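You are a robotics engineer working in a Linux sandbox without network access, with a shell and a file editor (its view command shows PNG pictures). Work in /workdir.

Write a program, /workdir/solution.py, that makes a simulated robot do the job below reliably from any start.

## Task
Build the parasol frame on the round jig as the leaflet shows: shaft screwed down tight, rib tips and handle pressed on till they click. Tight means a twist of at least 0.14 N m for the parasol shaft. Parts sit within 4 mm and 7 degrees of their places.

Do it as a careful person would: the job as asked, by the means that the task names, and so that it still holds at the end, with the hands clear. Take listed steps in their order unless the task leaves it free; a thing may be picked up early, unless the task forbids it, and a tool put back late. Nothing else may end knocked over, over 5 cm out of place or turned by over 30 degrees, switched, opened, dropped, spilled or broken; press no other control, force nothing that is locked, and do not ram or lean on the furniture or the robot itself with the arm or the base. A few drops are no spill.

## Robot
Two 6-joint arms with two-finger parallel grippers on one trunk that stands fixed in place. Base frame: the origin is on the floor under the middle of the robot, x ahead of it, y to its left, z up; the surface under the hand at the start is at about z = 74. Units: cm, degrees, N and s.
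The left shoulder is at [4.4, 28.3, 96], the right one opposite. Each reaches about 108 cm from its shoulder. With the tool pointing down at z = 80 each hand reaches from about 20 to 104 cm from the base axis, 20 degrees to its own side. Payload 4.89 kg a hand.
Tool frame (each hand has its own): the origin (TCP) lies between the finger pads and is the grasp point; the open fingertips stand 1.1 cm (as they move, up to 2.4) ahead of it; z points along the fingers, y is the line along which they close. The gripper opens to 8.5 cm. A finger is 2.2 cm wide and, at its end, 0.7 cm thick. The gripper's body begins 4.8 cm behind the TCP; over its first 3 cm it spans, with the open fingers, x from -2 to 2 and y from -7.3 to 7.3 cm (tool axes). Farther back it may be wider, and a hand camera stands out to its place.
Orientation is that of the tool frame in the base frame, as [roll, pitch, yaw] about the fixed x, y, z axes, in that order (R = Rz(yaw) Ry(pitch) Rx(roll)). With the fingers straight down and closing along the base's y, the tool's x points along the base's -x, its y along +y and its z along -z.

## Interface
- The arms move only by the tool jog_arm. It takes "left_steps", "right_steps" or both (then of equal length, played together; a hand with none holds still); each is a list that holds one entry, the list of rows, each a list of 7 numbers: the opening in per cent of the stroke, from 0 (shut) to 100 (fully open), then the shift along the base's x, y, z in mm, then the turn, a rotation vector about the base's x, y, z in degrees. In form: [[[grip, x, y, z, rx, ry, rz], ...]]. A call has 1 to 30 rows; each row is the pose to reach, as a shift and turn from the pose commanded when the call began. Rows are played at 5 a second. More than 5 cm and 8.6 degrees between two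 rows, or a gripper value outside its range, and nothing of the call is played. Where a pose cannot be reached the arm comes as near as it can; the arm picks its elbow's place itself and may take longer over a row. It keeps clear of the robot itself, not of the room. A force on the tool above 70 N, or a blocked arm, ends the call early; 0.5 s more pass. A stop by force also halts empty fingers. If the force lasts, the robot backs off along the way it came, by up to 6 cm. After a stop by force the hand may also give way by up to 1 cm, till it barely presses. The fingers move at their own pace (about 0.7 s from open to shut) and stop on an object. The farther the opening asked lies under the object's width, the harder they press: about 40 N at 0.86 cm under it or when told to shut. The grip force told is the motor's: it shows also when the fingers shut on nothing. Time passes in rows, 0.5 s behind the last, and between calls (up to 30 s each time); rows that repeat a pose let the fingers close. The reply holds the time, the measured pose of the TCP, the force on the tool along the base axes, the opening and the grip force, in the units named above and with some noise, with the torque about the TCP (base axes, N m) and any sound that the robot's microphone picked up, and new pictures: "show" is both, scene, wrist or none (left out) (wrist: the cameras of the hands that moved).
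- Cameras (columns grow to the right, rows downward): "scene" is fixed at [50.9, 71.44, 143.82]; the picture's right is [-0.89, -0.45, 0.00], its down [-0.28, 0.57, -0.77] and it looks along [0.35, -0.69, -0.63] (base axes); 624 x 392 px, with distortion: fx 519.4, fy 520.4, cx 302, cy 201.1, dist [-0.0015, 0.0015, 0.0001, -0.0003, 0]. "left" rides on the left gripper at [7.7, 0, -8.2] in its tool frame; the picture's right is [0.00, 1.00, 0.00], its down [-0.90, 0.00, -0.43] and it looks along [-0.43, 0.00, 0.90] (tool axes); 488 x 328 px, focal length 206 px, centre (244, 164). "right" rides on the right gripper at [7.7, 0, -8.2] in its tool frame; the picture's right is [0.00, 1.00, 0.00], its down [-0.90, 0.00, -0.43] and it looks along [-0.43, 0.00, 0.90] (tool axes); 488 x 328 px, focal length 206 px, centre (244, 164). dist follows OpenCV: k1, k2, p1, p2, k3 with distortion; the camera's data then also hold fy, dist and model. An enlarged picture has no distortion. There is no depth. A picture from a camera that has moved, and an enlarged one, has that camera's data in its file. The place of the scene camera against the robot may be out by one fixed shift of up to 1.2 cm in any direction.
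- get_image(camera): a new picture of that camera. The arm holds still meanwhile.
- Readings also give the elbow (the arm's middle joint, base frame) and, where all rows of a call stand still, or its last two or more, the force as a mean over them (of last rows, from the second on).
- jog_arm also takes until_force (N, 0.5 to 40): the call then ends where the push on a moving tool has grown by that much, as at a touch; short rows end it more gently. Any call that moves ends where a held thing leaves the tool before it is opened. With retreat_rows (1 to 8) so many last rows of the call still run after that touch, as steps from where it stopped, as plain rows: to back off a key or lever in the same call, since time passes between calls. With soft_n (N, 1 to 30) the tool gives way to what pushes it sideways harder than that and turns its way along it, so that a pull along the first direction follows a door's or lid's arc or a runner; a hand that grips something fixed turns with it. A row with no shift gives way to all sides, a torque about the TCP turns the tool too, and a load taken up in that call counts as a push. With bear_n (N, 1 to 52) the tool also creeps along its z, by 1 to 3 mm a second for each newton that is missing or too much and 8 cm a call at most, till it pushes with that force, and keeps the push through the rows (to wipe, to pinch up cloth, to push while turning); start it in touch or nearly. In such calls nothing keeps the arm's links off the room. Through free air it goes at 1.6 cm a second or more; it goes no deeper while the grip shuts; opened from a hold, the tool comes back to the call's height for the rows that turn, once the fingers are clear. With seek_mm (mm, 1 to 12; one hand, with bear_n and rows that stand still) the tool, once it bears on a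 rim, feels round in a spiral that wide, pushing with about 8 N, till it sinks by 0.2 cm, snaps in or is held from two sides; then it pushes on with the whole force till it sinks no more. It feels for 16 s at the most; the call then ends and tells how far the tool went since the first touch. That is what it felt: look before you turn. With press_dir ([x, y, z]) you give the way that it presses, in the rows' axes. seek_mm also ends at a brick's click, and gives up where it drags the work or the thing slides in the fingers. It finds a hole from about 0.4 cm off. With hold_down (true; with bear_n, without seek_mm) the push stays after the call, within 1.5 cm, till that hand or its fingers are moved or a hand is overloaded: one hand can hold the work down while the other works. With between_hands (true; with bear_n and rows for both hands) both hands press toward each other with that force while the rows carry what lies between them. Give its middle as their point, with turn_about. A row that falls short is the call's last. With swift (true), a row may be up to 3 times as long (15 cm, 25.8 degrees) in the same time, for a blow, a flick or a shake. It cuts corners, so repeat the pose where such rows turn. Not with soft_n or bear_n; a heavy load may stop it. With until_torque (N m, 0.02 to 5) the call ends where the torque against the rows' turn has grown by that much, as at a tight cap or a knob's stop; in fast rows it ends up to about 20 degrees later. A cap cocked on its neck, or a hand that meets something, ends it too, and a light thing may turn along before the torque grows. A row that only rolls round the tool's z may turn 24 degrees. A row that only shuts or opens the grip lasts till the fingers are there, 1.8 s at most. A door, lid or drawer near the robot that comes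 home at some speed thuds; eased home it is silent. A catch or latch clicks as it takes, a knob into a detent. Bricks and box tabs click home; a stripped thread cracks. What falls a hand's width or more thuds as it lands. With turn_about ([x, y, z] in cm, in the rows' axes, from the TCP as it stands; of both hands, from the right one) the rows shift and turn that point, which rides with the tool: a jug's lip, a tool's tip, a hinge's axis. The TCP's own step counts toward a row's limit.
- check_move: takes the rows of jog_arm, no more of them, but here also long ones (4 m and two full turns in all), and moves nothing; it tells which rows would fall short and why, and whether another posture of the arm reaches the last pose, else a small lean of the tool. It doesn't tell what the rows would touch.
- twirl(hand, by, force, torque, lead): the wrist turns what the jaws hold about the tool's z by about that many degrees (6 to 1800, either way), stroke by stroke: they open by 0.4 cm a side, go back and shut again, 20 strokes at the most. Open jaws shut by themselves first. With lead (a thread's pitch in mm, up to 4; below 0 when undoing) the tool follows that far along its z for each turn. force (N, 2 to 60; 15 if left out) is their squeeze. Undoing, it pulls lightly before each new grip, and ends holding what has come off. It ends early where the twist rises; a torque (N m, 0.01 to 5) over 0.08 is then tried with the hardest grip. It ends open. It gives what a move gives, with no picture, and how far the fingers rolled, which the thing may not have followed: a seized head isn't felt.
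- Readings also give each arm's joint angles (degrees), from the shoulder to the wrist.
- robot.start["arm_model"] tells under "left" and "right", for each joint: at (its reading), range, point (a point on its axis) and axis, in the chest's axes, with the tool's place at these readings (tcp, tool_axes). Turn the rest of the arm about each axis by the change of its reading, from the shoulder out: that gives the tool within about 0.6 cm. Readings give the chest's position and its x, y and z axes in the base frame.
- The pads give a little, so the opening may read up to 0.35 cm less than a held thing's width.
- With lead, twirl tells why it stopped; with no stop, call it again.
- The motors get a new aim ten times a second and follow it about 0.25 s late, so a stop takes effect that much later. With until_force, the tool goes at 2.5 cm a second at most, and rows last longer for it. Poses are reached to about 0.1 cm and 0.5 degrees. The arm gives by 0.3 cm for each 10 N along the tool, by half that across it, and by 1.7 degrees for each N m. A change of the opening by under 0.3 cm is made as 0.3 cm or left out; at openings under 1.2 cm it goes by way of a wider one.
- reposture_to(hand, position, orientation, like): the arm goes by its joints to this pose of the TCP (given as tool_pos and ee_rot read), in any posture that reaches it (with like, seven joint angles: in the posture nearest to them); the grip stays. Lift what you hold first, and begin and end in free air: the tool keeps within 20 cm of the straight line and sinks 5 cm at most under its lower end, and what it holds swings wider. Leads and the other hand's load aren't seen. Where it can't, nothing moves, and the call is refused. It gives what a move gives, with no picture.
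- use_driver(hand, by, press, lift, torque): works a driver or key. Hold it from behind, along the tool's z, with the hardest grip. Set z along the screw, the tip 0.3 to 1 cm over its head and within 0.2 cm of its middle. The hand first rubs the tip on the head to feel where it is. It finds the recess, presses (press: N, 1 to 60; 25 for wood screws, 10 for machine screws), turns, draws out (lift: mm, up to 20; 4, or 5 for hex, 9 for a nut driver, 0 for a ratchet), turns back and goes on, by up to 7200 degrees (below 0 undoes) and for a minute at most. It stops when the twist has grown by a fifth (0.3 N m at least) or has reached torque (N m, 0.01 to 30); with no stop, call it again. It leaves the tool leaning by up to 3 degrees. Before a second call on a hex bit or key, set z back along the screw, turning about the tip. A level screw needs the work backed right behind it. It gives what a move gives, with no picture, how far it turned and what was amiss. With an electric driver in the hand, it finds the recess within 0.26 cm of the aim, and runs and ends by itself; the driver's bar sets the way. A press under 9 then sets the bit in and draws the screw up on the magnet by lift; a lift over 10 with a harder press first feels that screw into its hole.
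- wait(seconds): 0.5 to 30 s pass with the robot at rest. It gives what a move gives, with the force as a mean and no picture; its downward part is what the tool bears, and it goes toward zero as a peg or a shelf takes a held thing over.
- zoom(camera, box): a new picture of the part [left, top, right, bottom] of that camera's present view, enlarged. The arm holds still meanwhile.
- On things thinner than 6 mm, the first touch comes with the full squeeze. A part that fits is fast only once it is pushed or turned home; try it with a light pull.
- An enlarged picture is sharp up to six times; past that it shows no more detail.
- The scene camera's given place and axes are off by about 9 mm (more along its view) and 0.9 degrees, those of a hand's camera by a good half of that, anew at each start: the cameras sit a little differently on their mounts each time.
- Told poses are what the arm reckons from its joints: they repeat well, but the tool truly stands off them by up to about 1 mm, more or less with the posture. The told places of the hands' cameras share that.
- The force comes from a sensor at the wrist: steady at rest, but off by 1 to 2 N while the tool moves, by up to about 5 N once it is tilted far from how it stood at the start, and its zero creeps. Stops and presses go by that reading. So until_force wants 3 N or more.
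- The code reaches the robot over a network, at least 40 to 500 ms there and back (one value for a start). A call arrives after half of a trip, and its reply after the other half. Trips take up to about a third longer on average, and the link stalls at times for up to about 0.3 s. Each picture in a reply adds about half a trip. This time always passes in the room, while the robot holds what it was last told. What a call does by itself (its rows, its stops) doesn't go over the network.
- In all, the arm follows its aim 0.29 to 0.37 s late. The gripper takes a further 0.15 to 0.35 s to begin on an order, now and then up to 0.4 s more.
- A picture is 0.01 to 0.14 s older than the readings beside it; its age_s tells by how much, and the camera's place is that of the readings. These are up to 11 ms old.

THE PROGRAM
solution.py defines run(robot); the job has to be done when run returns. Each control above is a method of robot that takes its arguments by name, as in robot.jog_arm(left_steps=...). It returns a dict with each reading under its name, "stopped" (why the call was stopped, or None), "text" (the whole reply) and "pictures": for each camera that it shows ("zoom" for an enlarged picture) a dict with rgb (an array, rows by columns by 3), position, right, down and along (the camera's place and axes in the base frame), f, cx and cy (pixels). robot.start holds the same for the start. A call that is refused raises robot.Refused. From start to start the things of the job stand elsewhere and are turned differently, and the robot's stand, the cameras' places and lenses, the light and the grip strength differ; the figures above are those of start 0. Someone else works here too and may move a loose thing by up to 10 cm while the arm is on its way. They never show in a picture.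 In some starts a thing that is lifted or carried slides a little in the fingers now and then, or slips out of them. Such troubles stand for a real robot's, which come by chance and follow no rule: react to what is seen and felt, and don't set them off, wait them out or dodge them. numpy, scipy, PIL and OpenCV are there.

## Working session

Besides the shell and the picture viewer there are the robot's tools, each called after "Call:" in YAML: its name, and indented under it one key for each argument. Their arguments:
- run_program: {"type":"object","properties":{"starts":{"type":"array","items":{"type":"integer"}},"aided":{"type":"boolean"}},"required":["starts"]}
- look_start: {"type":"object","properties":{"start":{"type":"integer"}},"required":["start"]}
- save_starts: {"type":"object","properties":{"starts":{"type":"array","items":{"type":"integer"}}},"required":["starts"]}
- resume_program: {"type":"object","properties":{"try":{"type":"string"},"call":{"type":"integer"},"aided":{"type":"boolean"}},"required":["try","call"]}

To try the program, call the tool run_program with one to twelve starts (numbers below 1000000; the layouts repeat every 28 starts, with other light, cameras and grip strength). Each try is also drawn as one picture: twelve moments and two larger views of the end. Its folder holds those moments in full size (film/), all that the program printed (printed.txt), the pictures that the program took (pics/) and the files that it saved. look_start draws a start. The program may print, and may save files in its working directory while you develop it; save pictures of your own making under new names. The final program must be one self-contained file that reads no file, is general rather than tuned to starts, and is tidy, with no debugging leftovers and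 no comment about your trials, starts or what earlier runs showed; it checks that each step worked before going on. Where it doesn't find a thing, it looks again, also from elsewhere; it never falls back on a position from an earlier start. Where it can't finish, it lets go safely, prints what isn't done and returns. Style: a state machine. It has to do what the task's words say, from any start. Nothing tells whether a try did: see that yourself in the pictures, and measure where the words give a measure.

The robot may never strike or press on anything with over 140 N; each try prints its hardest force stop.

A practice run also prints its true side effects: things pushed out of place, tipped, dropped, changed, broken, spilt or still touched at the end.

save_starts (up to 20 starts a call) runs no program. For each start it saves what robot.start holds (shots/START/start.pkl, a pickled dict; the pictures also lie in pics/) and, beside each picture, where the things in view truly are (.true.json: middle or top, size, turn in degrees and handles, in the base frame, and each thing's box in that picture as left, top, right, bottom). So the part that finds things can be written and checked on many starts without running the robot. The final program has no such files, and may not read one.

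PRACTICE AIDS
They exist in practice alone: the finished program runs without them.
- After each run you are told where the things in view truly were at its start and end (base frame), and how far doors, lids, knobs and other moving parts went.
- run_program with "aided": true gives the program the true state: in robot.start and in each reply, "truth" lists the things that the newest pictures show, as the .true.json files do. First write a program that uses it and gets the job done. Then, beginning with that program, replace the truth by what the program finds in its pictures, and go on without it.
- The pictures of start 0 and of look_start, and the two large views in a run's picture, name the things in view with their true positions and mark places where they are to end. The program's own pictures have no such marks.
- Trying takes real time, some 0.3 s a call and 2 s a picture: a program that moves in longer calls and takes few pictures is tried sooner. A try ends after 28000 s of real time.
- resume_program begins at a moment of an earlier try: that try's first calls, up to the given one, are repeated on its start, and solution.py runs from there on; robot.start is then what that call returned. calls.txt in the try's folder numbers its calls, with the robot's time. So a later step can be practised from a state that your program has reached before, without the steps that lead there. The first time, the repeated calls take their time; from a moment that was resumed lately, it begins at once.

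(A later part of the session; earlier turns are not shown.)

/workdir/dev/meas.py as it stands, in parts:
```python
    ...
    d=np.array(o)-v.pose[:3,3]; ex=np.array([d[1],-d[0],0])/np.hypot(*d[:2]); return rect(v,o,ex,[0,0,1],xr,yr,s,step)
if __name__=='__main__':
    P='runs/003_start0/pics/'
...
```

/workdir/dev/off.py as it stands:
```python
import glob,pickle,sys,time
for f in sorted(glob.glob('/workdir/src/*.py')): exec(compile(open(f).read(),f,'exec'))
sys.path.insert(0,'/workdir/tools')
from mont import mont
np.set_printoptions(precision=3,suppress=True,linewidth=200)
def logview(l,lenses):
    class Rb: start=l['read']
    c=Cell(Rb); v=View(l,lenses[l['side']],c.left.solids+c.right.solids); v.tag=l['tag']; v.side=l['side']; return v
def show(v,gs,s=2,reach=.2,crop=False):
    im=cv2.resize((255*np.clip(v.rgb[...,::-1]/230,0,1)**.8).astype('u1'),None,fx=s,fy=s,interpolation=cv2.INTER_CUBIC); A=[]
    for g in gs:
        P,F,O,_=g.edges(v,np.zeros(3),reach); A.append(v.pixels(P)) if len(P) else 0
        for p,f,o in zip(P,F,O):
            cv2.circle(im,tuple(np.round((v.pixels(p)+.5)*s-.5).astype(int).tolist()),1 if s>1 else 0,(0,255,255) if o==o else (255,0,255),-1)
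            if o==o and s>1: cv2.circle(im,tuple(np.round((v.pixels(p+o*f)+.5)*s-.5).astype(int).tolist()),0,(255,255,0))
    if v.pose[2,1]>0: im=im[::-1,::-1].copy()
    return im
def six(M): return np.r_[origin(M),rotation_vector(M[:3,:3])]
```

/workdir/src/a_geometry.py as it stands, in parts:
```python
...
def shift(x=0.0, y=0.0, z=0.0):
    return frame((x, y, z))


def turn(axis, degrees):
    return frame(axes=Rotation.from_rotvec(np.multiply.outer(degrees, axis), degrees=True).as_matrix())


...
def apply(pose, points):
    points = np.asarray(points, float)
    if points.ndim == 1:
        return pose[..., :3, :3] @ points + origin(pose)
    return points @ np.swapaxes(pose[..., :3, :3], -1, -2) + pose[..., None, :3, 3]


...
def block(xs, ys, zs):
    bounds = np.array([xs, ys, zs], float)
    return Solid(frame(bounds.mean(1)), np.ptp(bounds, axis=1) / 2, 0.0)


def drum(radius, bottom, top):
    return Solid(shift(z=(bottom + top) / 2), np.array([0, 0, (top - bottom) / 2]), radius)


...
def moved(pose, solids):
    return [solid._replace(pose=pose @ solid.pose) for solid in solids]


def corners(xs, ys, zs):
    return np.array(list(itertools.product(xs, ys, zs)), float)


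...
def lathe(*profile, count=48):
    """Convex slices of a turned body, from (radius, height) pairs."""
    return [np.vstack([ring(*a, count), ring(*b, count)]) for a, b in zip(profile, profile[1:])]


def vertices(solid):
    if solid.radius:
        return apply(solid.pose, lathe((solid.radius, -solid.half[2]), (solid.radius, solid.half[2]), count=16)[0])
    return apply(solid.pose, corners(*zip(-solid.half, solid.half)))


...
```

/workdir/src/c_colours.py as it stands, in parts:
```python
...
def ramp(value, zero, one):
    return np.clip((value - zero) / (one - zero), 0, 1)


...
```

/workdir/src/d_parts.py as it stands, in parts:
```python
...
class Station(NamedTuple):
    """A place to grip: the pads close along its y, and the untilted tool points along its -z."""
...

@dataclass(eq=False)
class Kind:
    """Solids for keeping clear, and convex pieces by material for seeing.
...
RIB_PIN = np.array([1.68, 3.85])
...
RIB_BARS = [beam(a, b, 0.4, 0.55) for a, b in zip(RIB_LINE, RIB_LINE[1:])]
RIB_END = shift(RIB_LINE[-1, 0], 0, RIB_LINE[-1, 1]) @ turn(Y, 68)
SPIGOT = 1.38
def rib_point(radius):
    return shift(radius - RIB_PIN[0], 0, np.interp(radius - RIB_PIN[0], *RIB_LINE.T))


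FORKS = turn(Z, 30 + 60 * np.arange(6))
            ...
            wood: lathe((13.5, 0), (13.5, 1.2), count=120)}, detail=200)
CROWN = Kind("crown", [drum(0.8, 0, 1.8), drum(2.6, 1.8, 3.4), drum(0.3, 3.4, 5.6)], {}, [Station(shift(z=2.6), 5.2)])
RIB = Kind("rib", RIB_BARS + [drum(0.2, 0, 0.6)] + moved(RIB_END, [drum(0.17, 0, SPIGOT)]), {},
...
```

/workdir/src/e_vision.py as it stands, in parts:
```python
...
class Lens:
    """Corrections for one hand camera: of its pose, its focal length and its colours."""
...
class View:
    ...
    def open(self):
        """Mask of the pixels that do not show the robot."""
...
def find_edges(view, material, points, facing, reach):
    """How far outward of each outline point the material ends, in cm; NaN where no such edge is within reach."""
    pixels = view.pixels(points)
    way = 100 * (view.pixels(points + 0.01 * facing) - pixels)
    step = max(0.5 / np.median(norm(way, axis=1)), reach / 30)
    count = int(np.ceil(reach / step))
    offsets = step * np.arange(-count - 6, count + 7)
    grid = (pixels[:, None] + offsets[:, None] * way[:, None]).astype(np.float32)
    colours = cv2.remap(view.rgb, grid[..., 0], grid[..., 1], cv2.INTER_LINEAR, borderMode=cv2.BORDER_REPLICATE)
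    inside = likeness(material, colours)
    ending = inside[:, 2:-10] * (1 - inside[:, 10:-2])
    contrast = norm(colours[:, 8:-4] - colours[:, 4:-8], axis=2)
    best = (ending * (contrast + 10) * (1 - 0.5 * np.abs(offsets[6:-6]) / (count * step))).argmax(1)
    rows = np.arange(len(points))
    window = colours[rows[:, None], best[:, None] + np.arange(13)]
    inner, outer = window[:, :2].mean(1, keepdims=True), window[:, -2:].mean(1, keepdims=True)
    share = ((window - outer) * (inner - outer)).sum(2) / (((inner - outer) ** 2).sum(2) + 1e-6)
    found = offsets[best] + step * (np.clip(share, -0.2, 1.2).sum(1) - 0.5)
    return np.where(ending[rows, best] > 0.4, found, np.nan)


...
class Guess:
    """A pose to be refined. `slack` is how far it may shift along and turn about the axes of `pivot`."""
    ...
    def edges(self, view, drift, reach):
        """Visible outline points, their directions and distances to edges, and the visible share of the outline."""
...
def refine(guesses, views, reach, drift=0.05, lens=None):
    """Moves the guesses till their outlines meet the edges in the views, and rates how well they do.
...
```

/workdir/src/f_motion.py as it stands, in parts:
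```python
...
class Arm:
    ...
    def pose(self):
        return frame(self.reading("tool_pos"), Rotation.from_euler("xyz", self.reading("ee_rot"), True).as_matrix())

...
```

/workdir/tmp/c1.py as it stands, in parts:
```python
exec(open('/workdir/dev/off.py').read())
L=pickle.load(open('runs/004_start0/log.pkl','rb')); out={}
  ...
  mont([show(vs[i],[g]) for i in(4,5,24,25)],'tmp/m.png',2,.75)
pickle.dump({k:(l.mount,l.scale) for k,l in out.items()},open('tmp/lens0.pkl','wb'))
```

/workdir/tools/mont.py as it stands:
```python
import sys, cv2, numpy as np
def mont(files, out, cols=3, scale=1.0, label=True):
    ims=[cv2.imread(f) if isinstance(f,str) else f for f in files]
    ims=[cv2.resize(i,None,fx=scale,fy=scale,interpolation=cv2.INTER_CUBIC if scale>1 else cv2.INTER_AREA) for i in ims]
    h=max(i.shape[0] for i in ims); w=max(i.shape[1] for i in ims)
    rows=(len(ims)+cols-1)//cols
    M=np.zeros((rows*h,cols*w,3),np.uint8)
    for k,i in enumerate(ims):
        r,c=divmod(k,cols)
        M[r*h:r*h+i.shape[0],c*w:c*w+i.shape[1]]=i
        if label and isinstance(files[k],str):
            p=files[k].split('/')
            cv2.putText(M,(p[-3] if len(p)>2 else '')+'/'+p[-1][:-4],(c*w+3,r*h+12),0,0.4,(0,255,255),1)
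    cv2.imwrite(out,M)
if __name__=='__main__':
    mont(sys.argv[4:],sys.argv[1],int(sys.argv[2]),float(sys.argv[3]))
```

View /workdir/tmp/m.png

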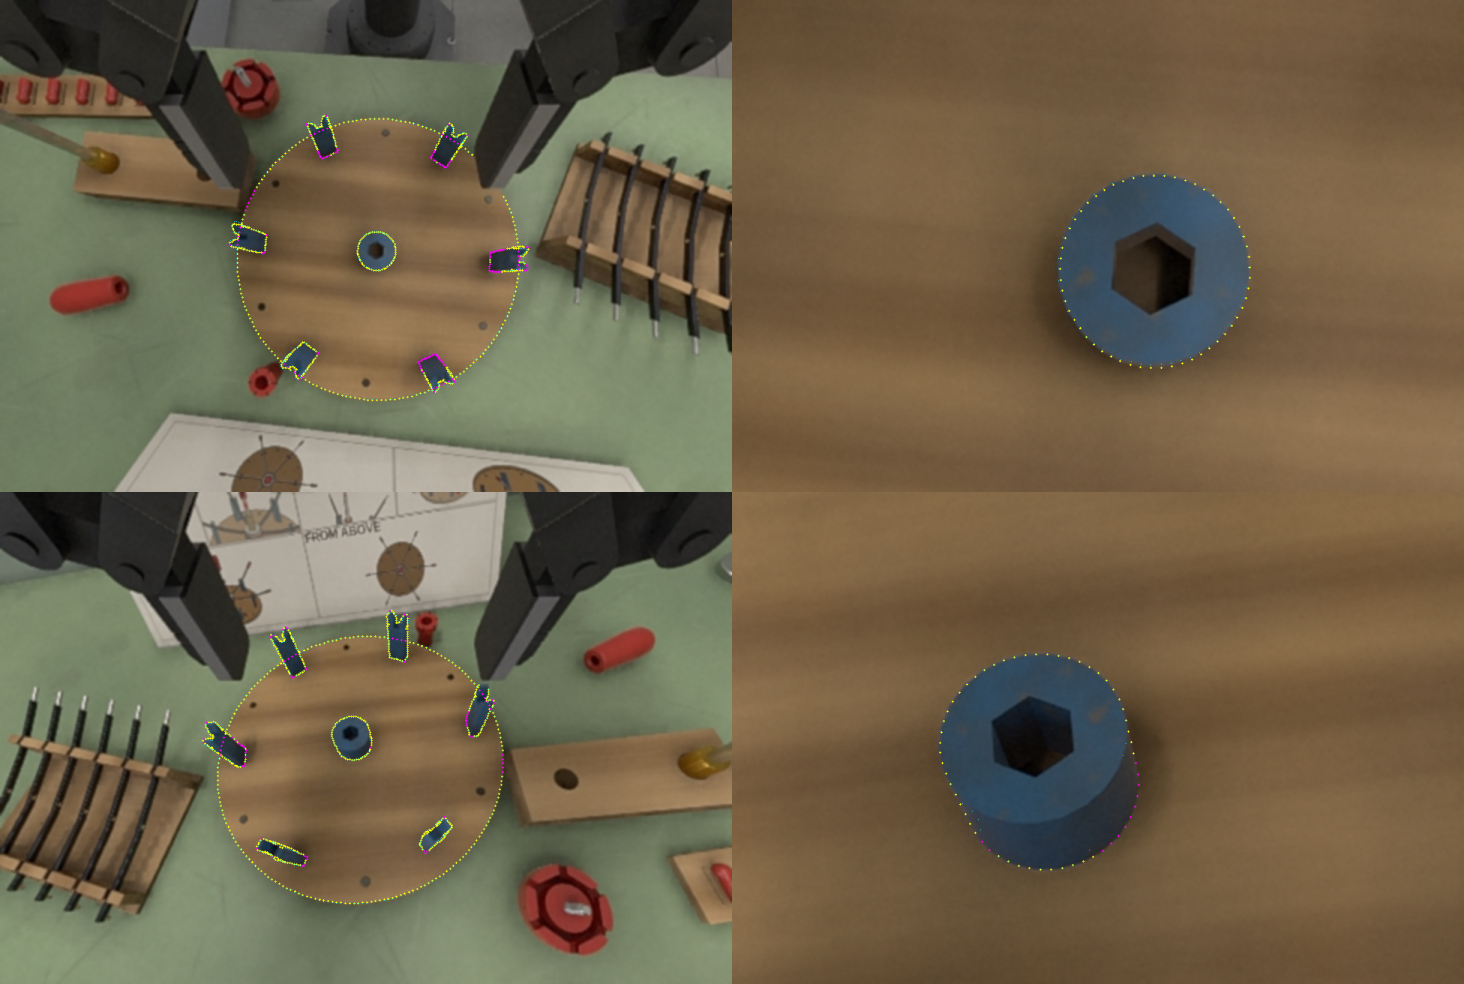

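```bash
cd /workdir && python3 - <<'E'
s=open('src/d_parts.py').read()
a=s.index('CROWN = Kind('); b=s.index('@dataclass(eq=False)\nclass Thing')
s=s[:a]+'''
CROWN_RIM = np.array([(r * np.cos(a), r * np.sin(a), z) for r in (2.0, 2.6) for z in (2.8, 3.37)
                      for a in np.linspace(0.28 / r, np.pi / 3 - 0.28 / r, 7)])
CROWN = Kind("crown", [drum(0.8, 0, 1.8), drum(2.6, 1.8, 3.4), drum(0.3, 3.4, 5.6)],
             {red: lathe((2.6, 1.82), (2.6, 2.8)) + list(apply(turn(Z, 60 * np.arange(6)), CROWN_RIM))
              + [apply(turn(Z, 30), lathe((0.8, 0.03), (0.8, 1.9), count=6)[0])]},
             [Station(shift(z=2.6), 5.2)], detail=160)
RIB = Kind("rib", RIB_BARS + [drum(0.2, 0, 0.6)] + moved(RIB_END, [drum(0.17, 0, SPIGOT)]),
           {black: [vertices(bar) for bar in RIB_BARS]}, [Station(rib_point(r), 0.4) for r in (5.2, 7, 9)], detail=130)
KEEPER = Kind("keeper", [drum(2.4, 0, 0.9)], {steel: lathe((2.4, 0), (2.4, 0.9))}, [Station(shift(z=0.5), 4.8)])
SHAFT = Kind("shaft", [drum(1.0, 0, 4), drum(0.5, 4, 15)],
             {brass: lathe((1.0, 0), (1.0, 4)), steel: lathe((0.5, 4), (0.5, 15))}, [Station(shift(z=13.5), 1.0)])
RUNNER = Kind("runner", [drum(0.85, 0, 2.2), drum(1.2, 2.2, 3.2)],
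              {red: lathe((0.85, 0), (0.83, 2.1), (1.2, 2.4), (1.2, 3.2))}, [Station(shift(z=2.8), 2.4)])
HANDLE = Kind("handle", [drum(1.35, 0, 2.7), drum(1.5, 2.7, 5.5)],
              {red: [np.vstack(lathe((1.2, 0), (1.5, 4.8), (1.2, 5.5)))]}, [Station(shift(z=4.0), 2.95)])
TIP = Kind("rib tip", [drum(0.5, 0, 2.6)], {red: [np.vstack(lathe((0.5, 0), (0.43, 1.7))), np.vstack(lathe((0.43, 1.7), (0.52, 2.1), (0.42, 2.45), (0.2, 2.6)))]},
           [Station(shift(z=1.3), 1.0)])


def wooden(name, solids):
    return Kind(name, solids, {wood: [vertices(solid) for solid in solids]})


RACK = wooden("rack", [block((-8.1, 4.9), (-9.3, 9.3), (0, 0.5)), block((-7.25, -6.45), (-9.3, 9.3), (0, 2.8)),
                       block((3.25, 4.05), (-9.3, 9.3), (0, 4.7))])
STAND = wooden("stand", [block((-8, 8), (-3, 3), (0, 2.7))])
TRAY = wooden("tray", [block((-2.2, 2.2), (-10, 10), (0, 0.8))])
LEAFLET = Kind("leaflet", moved(turn(Y, 30), [block((-0.3, 6), (-21.5, 21.5), (-1, 31))]),
               {paper: [apply(turn(Y, 30), corners((0, 0.2), (-21, 21), (0, 29.7)))]}, detail=160)


'''+s[b:]
open('src/d_parts.py','w').write(s)
E
cat > tmp/c2.py <<'E'
exec(open('/workdir/dev/off.py').read())
LN={k:Lens(*v) for k,v in pickle.load(open('tmp/lens0.pkl','rb')).items()}
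LN['left'].gain=np.array([.85/.88,1,.77/.73])
Ls={r:pickle.load(open(f'runs/{r:03d}_start0/log.pkl','rb')) for r in(4,5,7,9,11,13,14)}
V=lambda r,*I:[logview(Ls[r][i],LN) for i in I]
J=shift(82.21,1.01,74)
def prof(g,vs,bins,reach=.25):
    A=[]
    for v in vs:
        gg=Guess(g.kind,g.pose,(.05,.05,.05,0,0,0)); refine([gg],[v],.2,drift=0)
        P,F,O,_=gg.edges(v,np.zeros(3),reach); ok=O==O
        A.append(np.c_[apply(inv(gg.pose),P[ok]+O[ok,None]*F[ok]),F[ok]@gg.pose[:3,:3],O[ok]])
    A=np.vstack(A); side=abs(A[:,5])<.75
    print(g.kind.name,six(g.pose),round(g.support,2),'ends',np.median(A[A[:,5]<-.8,6]).round(3),np.median(A[A[:,5]>.8,6]).round(3))
    print([(round(z,2),float(np.median(norm(A[m,:2],axis=1)).round(2))) for z in bins.tolist() for m in [side&(abs(A[:,2]-z)<(bins[1]-bins[0])/2)] if m.any()])
if __name__=='__main__':
    ims=[]
    for k in(TIP,HANDLE,RUNNER,SHAFT,KEEPER): k.detail=300
    for kind,pose,vs,bins,sl in[
      (TIP,J@FORKS[4]@shift(RIB_PIN[0],0,RIB_PIN[1])@RIB_END,V(13,9),np.arange(0,2.7,.12),3),
      (HANDLE,J@shift(z=18.77),V(11,5),np.arange(0,5.7,.25),0),
      (RUNNER,shift(94.3,-7.9,74),V(5,20,23,54,59,64),np.arange(0,3.3,.15),0),
      (CROWN,shift(67.4,-12.4,74)@turn(Z,-132),V(5,21,24),np.arange(0,3.5,.2),0),
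      (KEEPER,shift(97.6,-43.8,74),V(5,55,60,65),np.arange(0,1,.2),0),
      (SHAFT,J@shift(z=5.9),V(9,7)+V(11,0),np.arange(0,15,1.),0)]:
        g=Guess(kind,pose,(.1,.1,.1 if kind in(TIP,HANDLE) else 0,sl,0,0)); refine([g],vs,.4); prof(g,vs,bins); ims.append(show(vs[0],[g]))
    mont(ims,'tmp/m.png',3,.66)
E
python3 tmp/c2.py 2>&1 | grep -v Warn
```

```text
  return _methods._mean(a, axis=axis, dtype=dtype,
  ret = ret.dtype.type(ret / rcount)
rib tip [ 82.264 -16.225  82.287  52.326  52.326 -78.534] 0.98 ends -0.032 -0.021
[(0.0, 0.41), (0.12, 0.47), (0.24, 0.48), (0.36, 0.47), (0.48, 0.47), (0.6, 0.46), (0.72, 0.46), (0.84, 0.46), (0.96, 0.46), (1.08, 0.45), (1.2, 0.45), (1.32, 0.45), (1.44, 0.44), (1.56, 0.42), (1.68, 0.4), (1.8, 0.43), (1.92, 0.48), (2.04, 0.5), (2.16, 0.5), (2.28, 0.48), (2.4, 0.41)]
handle [82.183  1.079 92.712  0.    -0.    -0.   ] 1.0 ends 0.004 -0.0
[(0.0, 1.2), (0.25, 1.28), (0.5, 1.3), (0.75, 1.3), (1.0, 1.33), (1.25, 1.31), (1.5, 1.35), (1.75, 1.34), (2.0, 1.38), (2.25, 1.37), (2.5, 1.41), (2.75, 1.41), (3.0, 1.44), (3.25, 1.45), (3.5, 1.47), (3.75, 1.47), (4.0, 1.47), (4.25, 1.47), (4.5, 1.47), (4.75, 1.47), (5.0, 1.43), (5.25, 1.3), (5.5, 1.21)]
runner [94.358 -7.851 74.    -0.     0.     0.   ] 0.78 ends -0.024 -0.007
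[(0.0, 0.87), (0.15, 0.86), (0.3, 0.85), (0.45, 0.83), (0.6, 0.82), (0.75, 0.82), (0.9, 0.82), (1.05, 0.83), (1.2, 0.83), (1.35, 0.83), (1.5, 0.83), (1.65, 0.82), (1.8, 0.83), (1.95, 0.83), (2.1, 0.83), (2.4, 1.15), (2.55, 1.17), (2.7, 1.16), (2.85, 1.16), (3.0, 1.16), (3.15, 1.2)]
crown [  67.363  -12.293   74.       0.      -0.    -132.   ] 0.81 ends 0.019 0.024
[(0.0, 0.69), (0.2, 0.66), (0.4, 0.73), (0.6, 0.68), (0.8, 0.78), (1.0, 0.79), (1.2, 0.79), (1.4, 0.81), (1.8, 2.59), (2.0, 2.59), (2.2, 2.6), (2.4, 2.6), (2.6, 2.59), (2.8, 2.58), (3.0, 2.59), (3.2, 2.59), (3.4, 2.59)]
keeper [ 97.685 -43.873  74.     -0.     -0.      0.   ] 0.42 ends nan nan
[(0.0, 2.15), (0.2, 2.25), (0.4, 2.33), (0.6, 2.39), (0.8, 2.38)]
shaft [82.261  1.009 79.9   -0.    -0.    -0.   ] 0.7 ends 0.001 -0.227
[(0.0, 0.95), (1.0, 0.98), (2.0, 0.99), (3.0, 0.99), (4.0, 0.99), (10.0, 0.5), (11.0, 0.5), (12.0, 0.5), (13.0, 0.5), (14.0, 0.51)]
```

View /workdir/tmp/m.png

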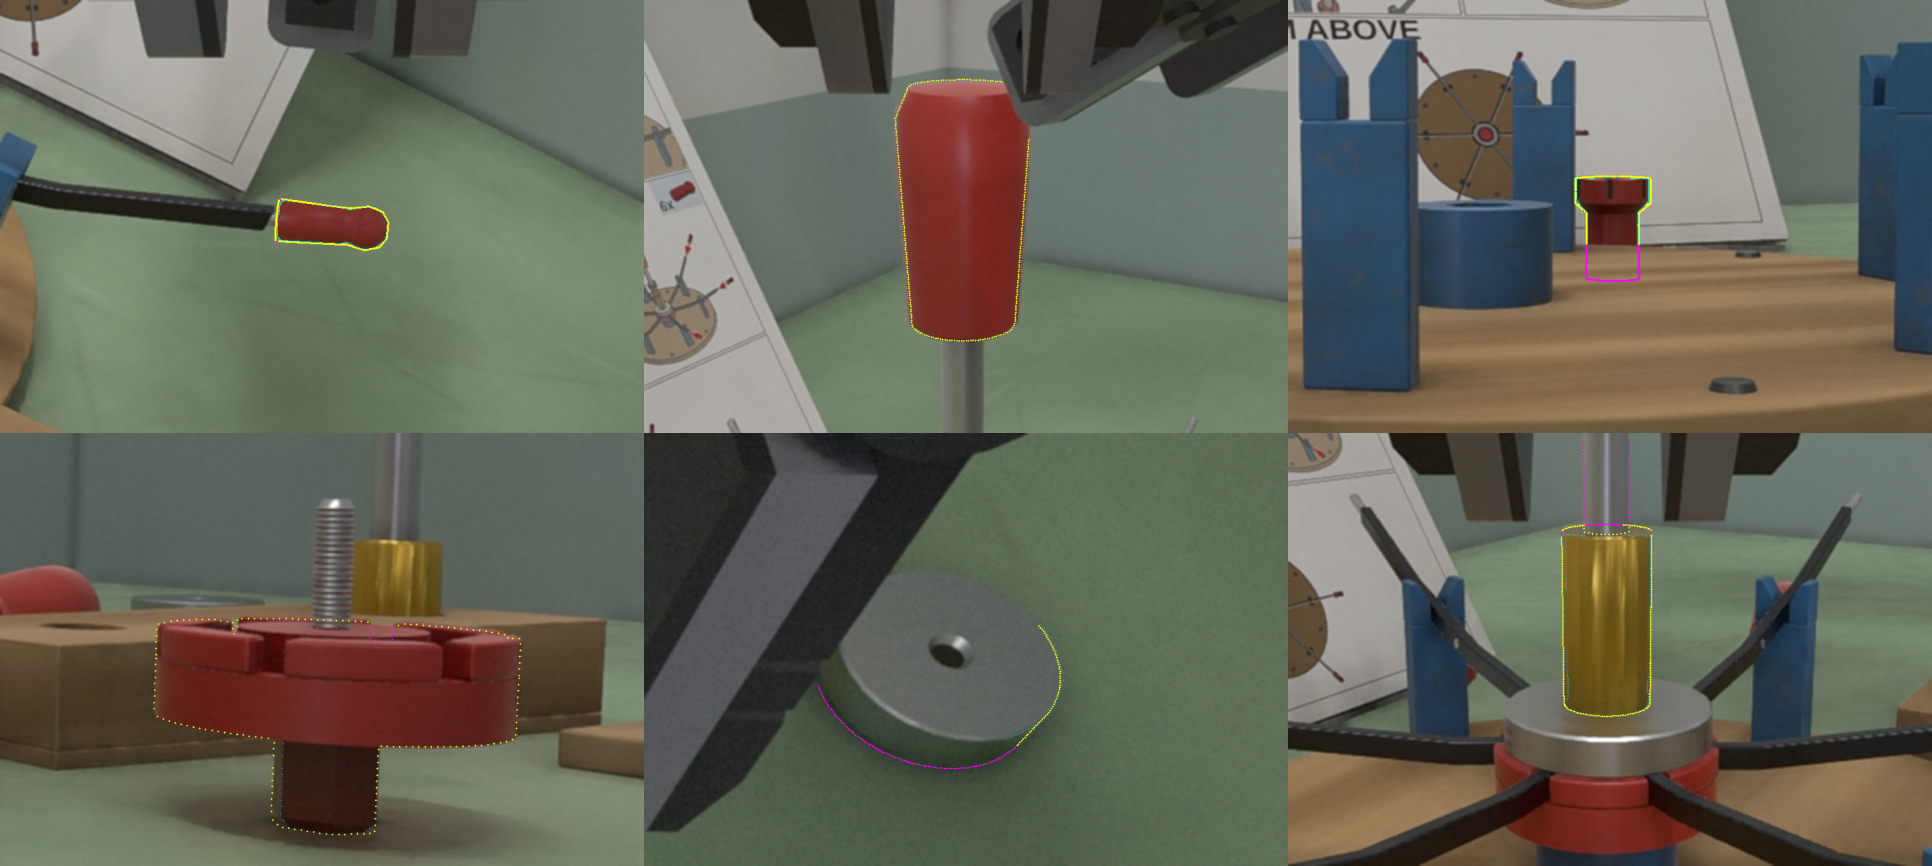

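```bash
cd /workdir && python3 - <<'E'
s=open('src/d_parts.py').read()
s=s.replace("lathe((0.85, 0), (0.83, 2.1), (1.2, 2.4), (1.2, 3.2))}, [Station(shift(z=2.8), 2.4)]","lathe((0.85, 0), (0.83, 2.1), (1.16, 2.4), (1.16, 3.2))}, [Station(shift(z=2.8), 2.35)]")
s=s.replace("lathe((1.2, 0), (1.5, 4.8), (1.2, 5.5))","lathe((1.2, 0), (1.28, 0.15), (1.47, 3.6), (1.47, 4.9), (1.2, 5.5))")
s=s.replace("{red: [np.vstack(lathe((0.5, 0), (0.43, 1.7))), np.vstack(lathe((0.43, 1.7), (0.52, 2.1), (0.42, 2.45), (0.2, 2.6)))]},",
"\n           {red: [np.vstack(lathe((0.43, 0), (0.48, 0.08), (0.45, 1.3), (0.4, 1.68))),\n                  np.vstack(lathe((0.4, 1.68), (0.5, 2.0), (0.49, 2.2), (0.41, 2.4), (0.2, 2.55)))]},").replace("2.6)], \n","2.55)],\n")
s=s.replace("{steel: lathe((2.4, 0), (2.4, 0.9))}","{steel: lathe((2.38, 0.84), (2.38, 0.9))}")
open('src/d_parts.py','w').write(s)
s=open('src/e_vision.py').read()
s=s.replace('''    ending = inside[:, 2:-10] * (1 - inside[:, 10:-2])
    contrast = norm(colours[:, 8:-4] - colours[:, 4:-8], axis=2)
''','''    contrast = norm(colours[:, 8:-4] - colours[:, 4:-8], axis=2)
    ending = inside[:, 2:-10] * np.maximum(1 - inside[:, 10:-2], 0.5 * ramp(contrast, 4, 14) * (material is steel))
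''')
open('src/e_vision.py','w').write(s)
E
cat > tmp/c3.py <<'E'
__name__='x'
exec(open('/workdir/tmp/c2.py').read())
RK=shift(79.7,26.65,74)@turn(Z,-18.8)
full=[v for v in V(4,*range(0,96,2))]
def dims(make,d0,pose,vs,reach=.4,slack=(.5,.5,0,0,0,2),eps=.02):
    d=np.array(d0,float)
    for it in range(4):
        g=Guess(make(d),pose,slack); refine([g],vs,reach); pose=g.pose
        A=[];b=[]
        base=np.vstack(list(g.kind.shapes.values())[0])
        D=[(np.vstack(list(make(d+eps*e).shapes.values())[0])-base)/eps for e in np.eye(len(d))]
        I,K=np.array([(i,j) for i in range(len(base)) for j in range(i) if i//8==j//8]).T
        for v in vs:
            P,F,O,_=g.edges(v,np.zeros(3),reach); ok=O==O
            if not ok.any(): continue
            p=apply(inv(pose),P[ok]); f=F[ok]@pose[:3,:3]; e=base[K]-base[I]
            t=np.clip(((p[:,None]-base[I])*e).sum(-1)/(e*e).sum(-1),0,1); m=norm(base[I]+t[...,None]*e-p[:,None],axis=-1).argmin(1); t=t[np.arange(len(p)),m][:,None]
            A.append(np.stack([((Dk[I[m]]*(1-t)+Dk[K[m]]*t)*f).sum(1) for Dk in D],1)); b.append(O[ok])
        A=np.vstack(A); b=np.concatenate(b)
        d+=least_squares(lambda x:np.r_[A@x-b,.3*x],0*d,loss='cauchy',f_scale=.05).x
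    print(g.kind.name,d,six(pose),round(g.support,2)); return g
ims=[]
g=dims(lambda d:wooden('rack',[block((d[0],d[1]),(-d[2],d[2]),(0,d[3])),block((d[4],d[5]),(-d[6],d[6]),(0,d[7])),block((d[8],d[9]),(-d[6],d[6]),(0,d[10]))]),[-8.1,4.9,9.3,.5,-7.25,-6.45,9.3,2.8,3.25,4.05,4.7],RK,full+V(5,*range(31,41)),slack=(0,0,0,0,0,0))
ribs=[Guess(RIB,RK@shift(RIB_PIN[0]-9.9,3.1*(k-2.5),RIB_PIN[1]-2.5),(.3,.2,.1,0,1,1)) for k in range(6)]
refine(ribs,V(5,*range(31,40)),.3); [print(six(inv(RK)@r.pose),round(r.support,2)) for r in ribs]
ims+=[show(v,[g]+ribs) for v in V(5,31,33)]
g1=dims(lambda d:wooden('stand',[block((-d[0],d[0]),(-d[1],d[1]),(0,d[2]))]),[8,3,2.7],shift(75.9,-20.2,74)@turn(Z,-91),full+V(5,53,58,63))
g2=dims(lambda d:wooden('tray',[block((-d[0],d[0]),(-d[1],d[1]),(0,d[2]))]),[2.2,10,.8],shift(68.2,-32.05,74)@turn(Z,3),full+V(5,53,58,63))
g3=dims(lambda d:Kind('leaf',LEAFLET.solids,{paper:[apply(turn(Y,30+5*d[2]),corners((0,.2),(-d[0],d[0]),(0,d[1])))]}),[21,29.7,0],shift(99.05,3.96,74.5)@turn(Z,-1),full+V(5,53,58,63),.8,(.5,.5,.5,0,0,2))
ims+=[show(v,[g1,g2,g3]) for v in V(5,58)]
seat=[Guess(RIB,J@FORKS[k]@shift(RIB_PIN[0],0,RIB_PIN[1]),(.03,.1,.03,0,.3,1)) for k in range(6)]
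for v in V(13,7)+V(11,7)+V(9,2):
    refine(seat,[v],.3); ims.append(show(v,seat))
mont(ims,'tmp/m.png',3,.66)
E
python3 tmp/c3.py 2>&1 | grep -v Warn
```

```text
rack [-7.659  4.69   9.231  0.612 -6.916 -6.1    9.14   2.806  3.106  3.906  4.715] [ 79.7   26.65  74.     0.    -0.   -18.8 ] 0.85
[-8.189 -7.828  1.37  -0.009  0.026  0.403] 0.72
[-8.179 -4.702  1.321  0.068 -0.199  0.272] 0.62
[-8.176 -1.608  1.381 -0.006  0.018  0.285] 0.49
[-8.178  1.488  1.382  0.011 -0.033  0.384] 0.44
[-8.194  4.639  1.388  0.016 -0.048  0.321] 0.4
[-8.208  7.714  1.358 -0.001  0.003  0.325] 0.46
stand [7.961 2.986 2.663] [ 75.905 -20.279  74.     -0.      0.    -91.215] 0.83
tray [2.143 9.955 0.807] [ 68.124 -32.083  74.      0.      0.      3.518] 0.87
leaf [21.085 29.7   -0.004] [99.17   3.993 74.569  0.    -0.    -1.022] 0.95
```

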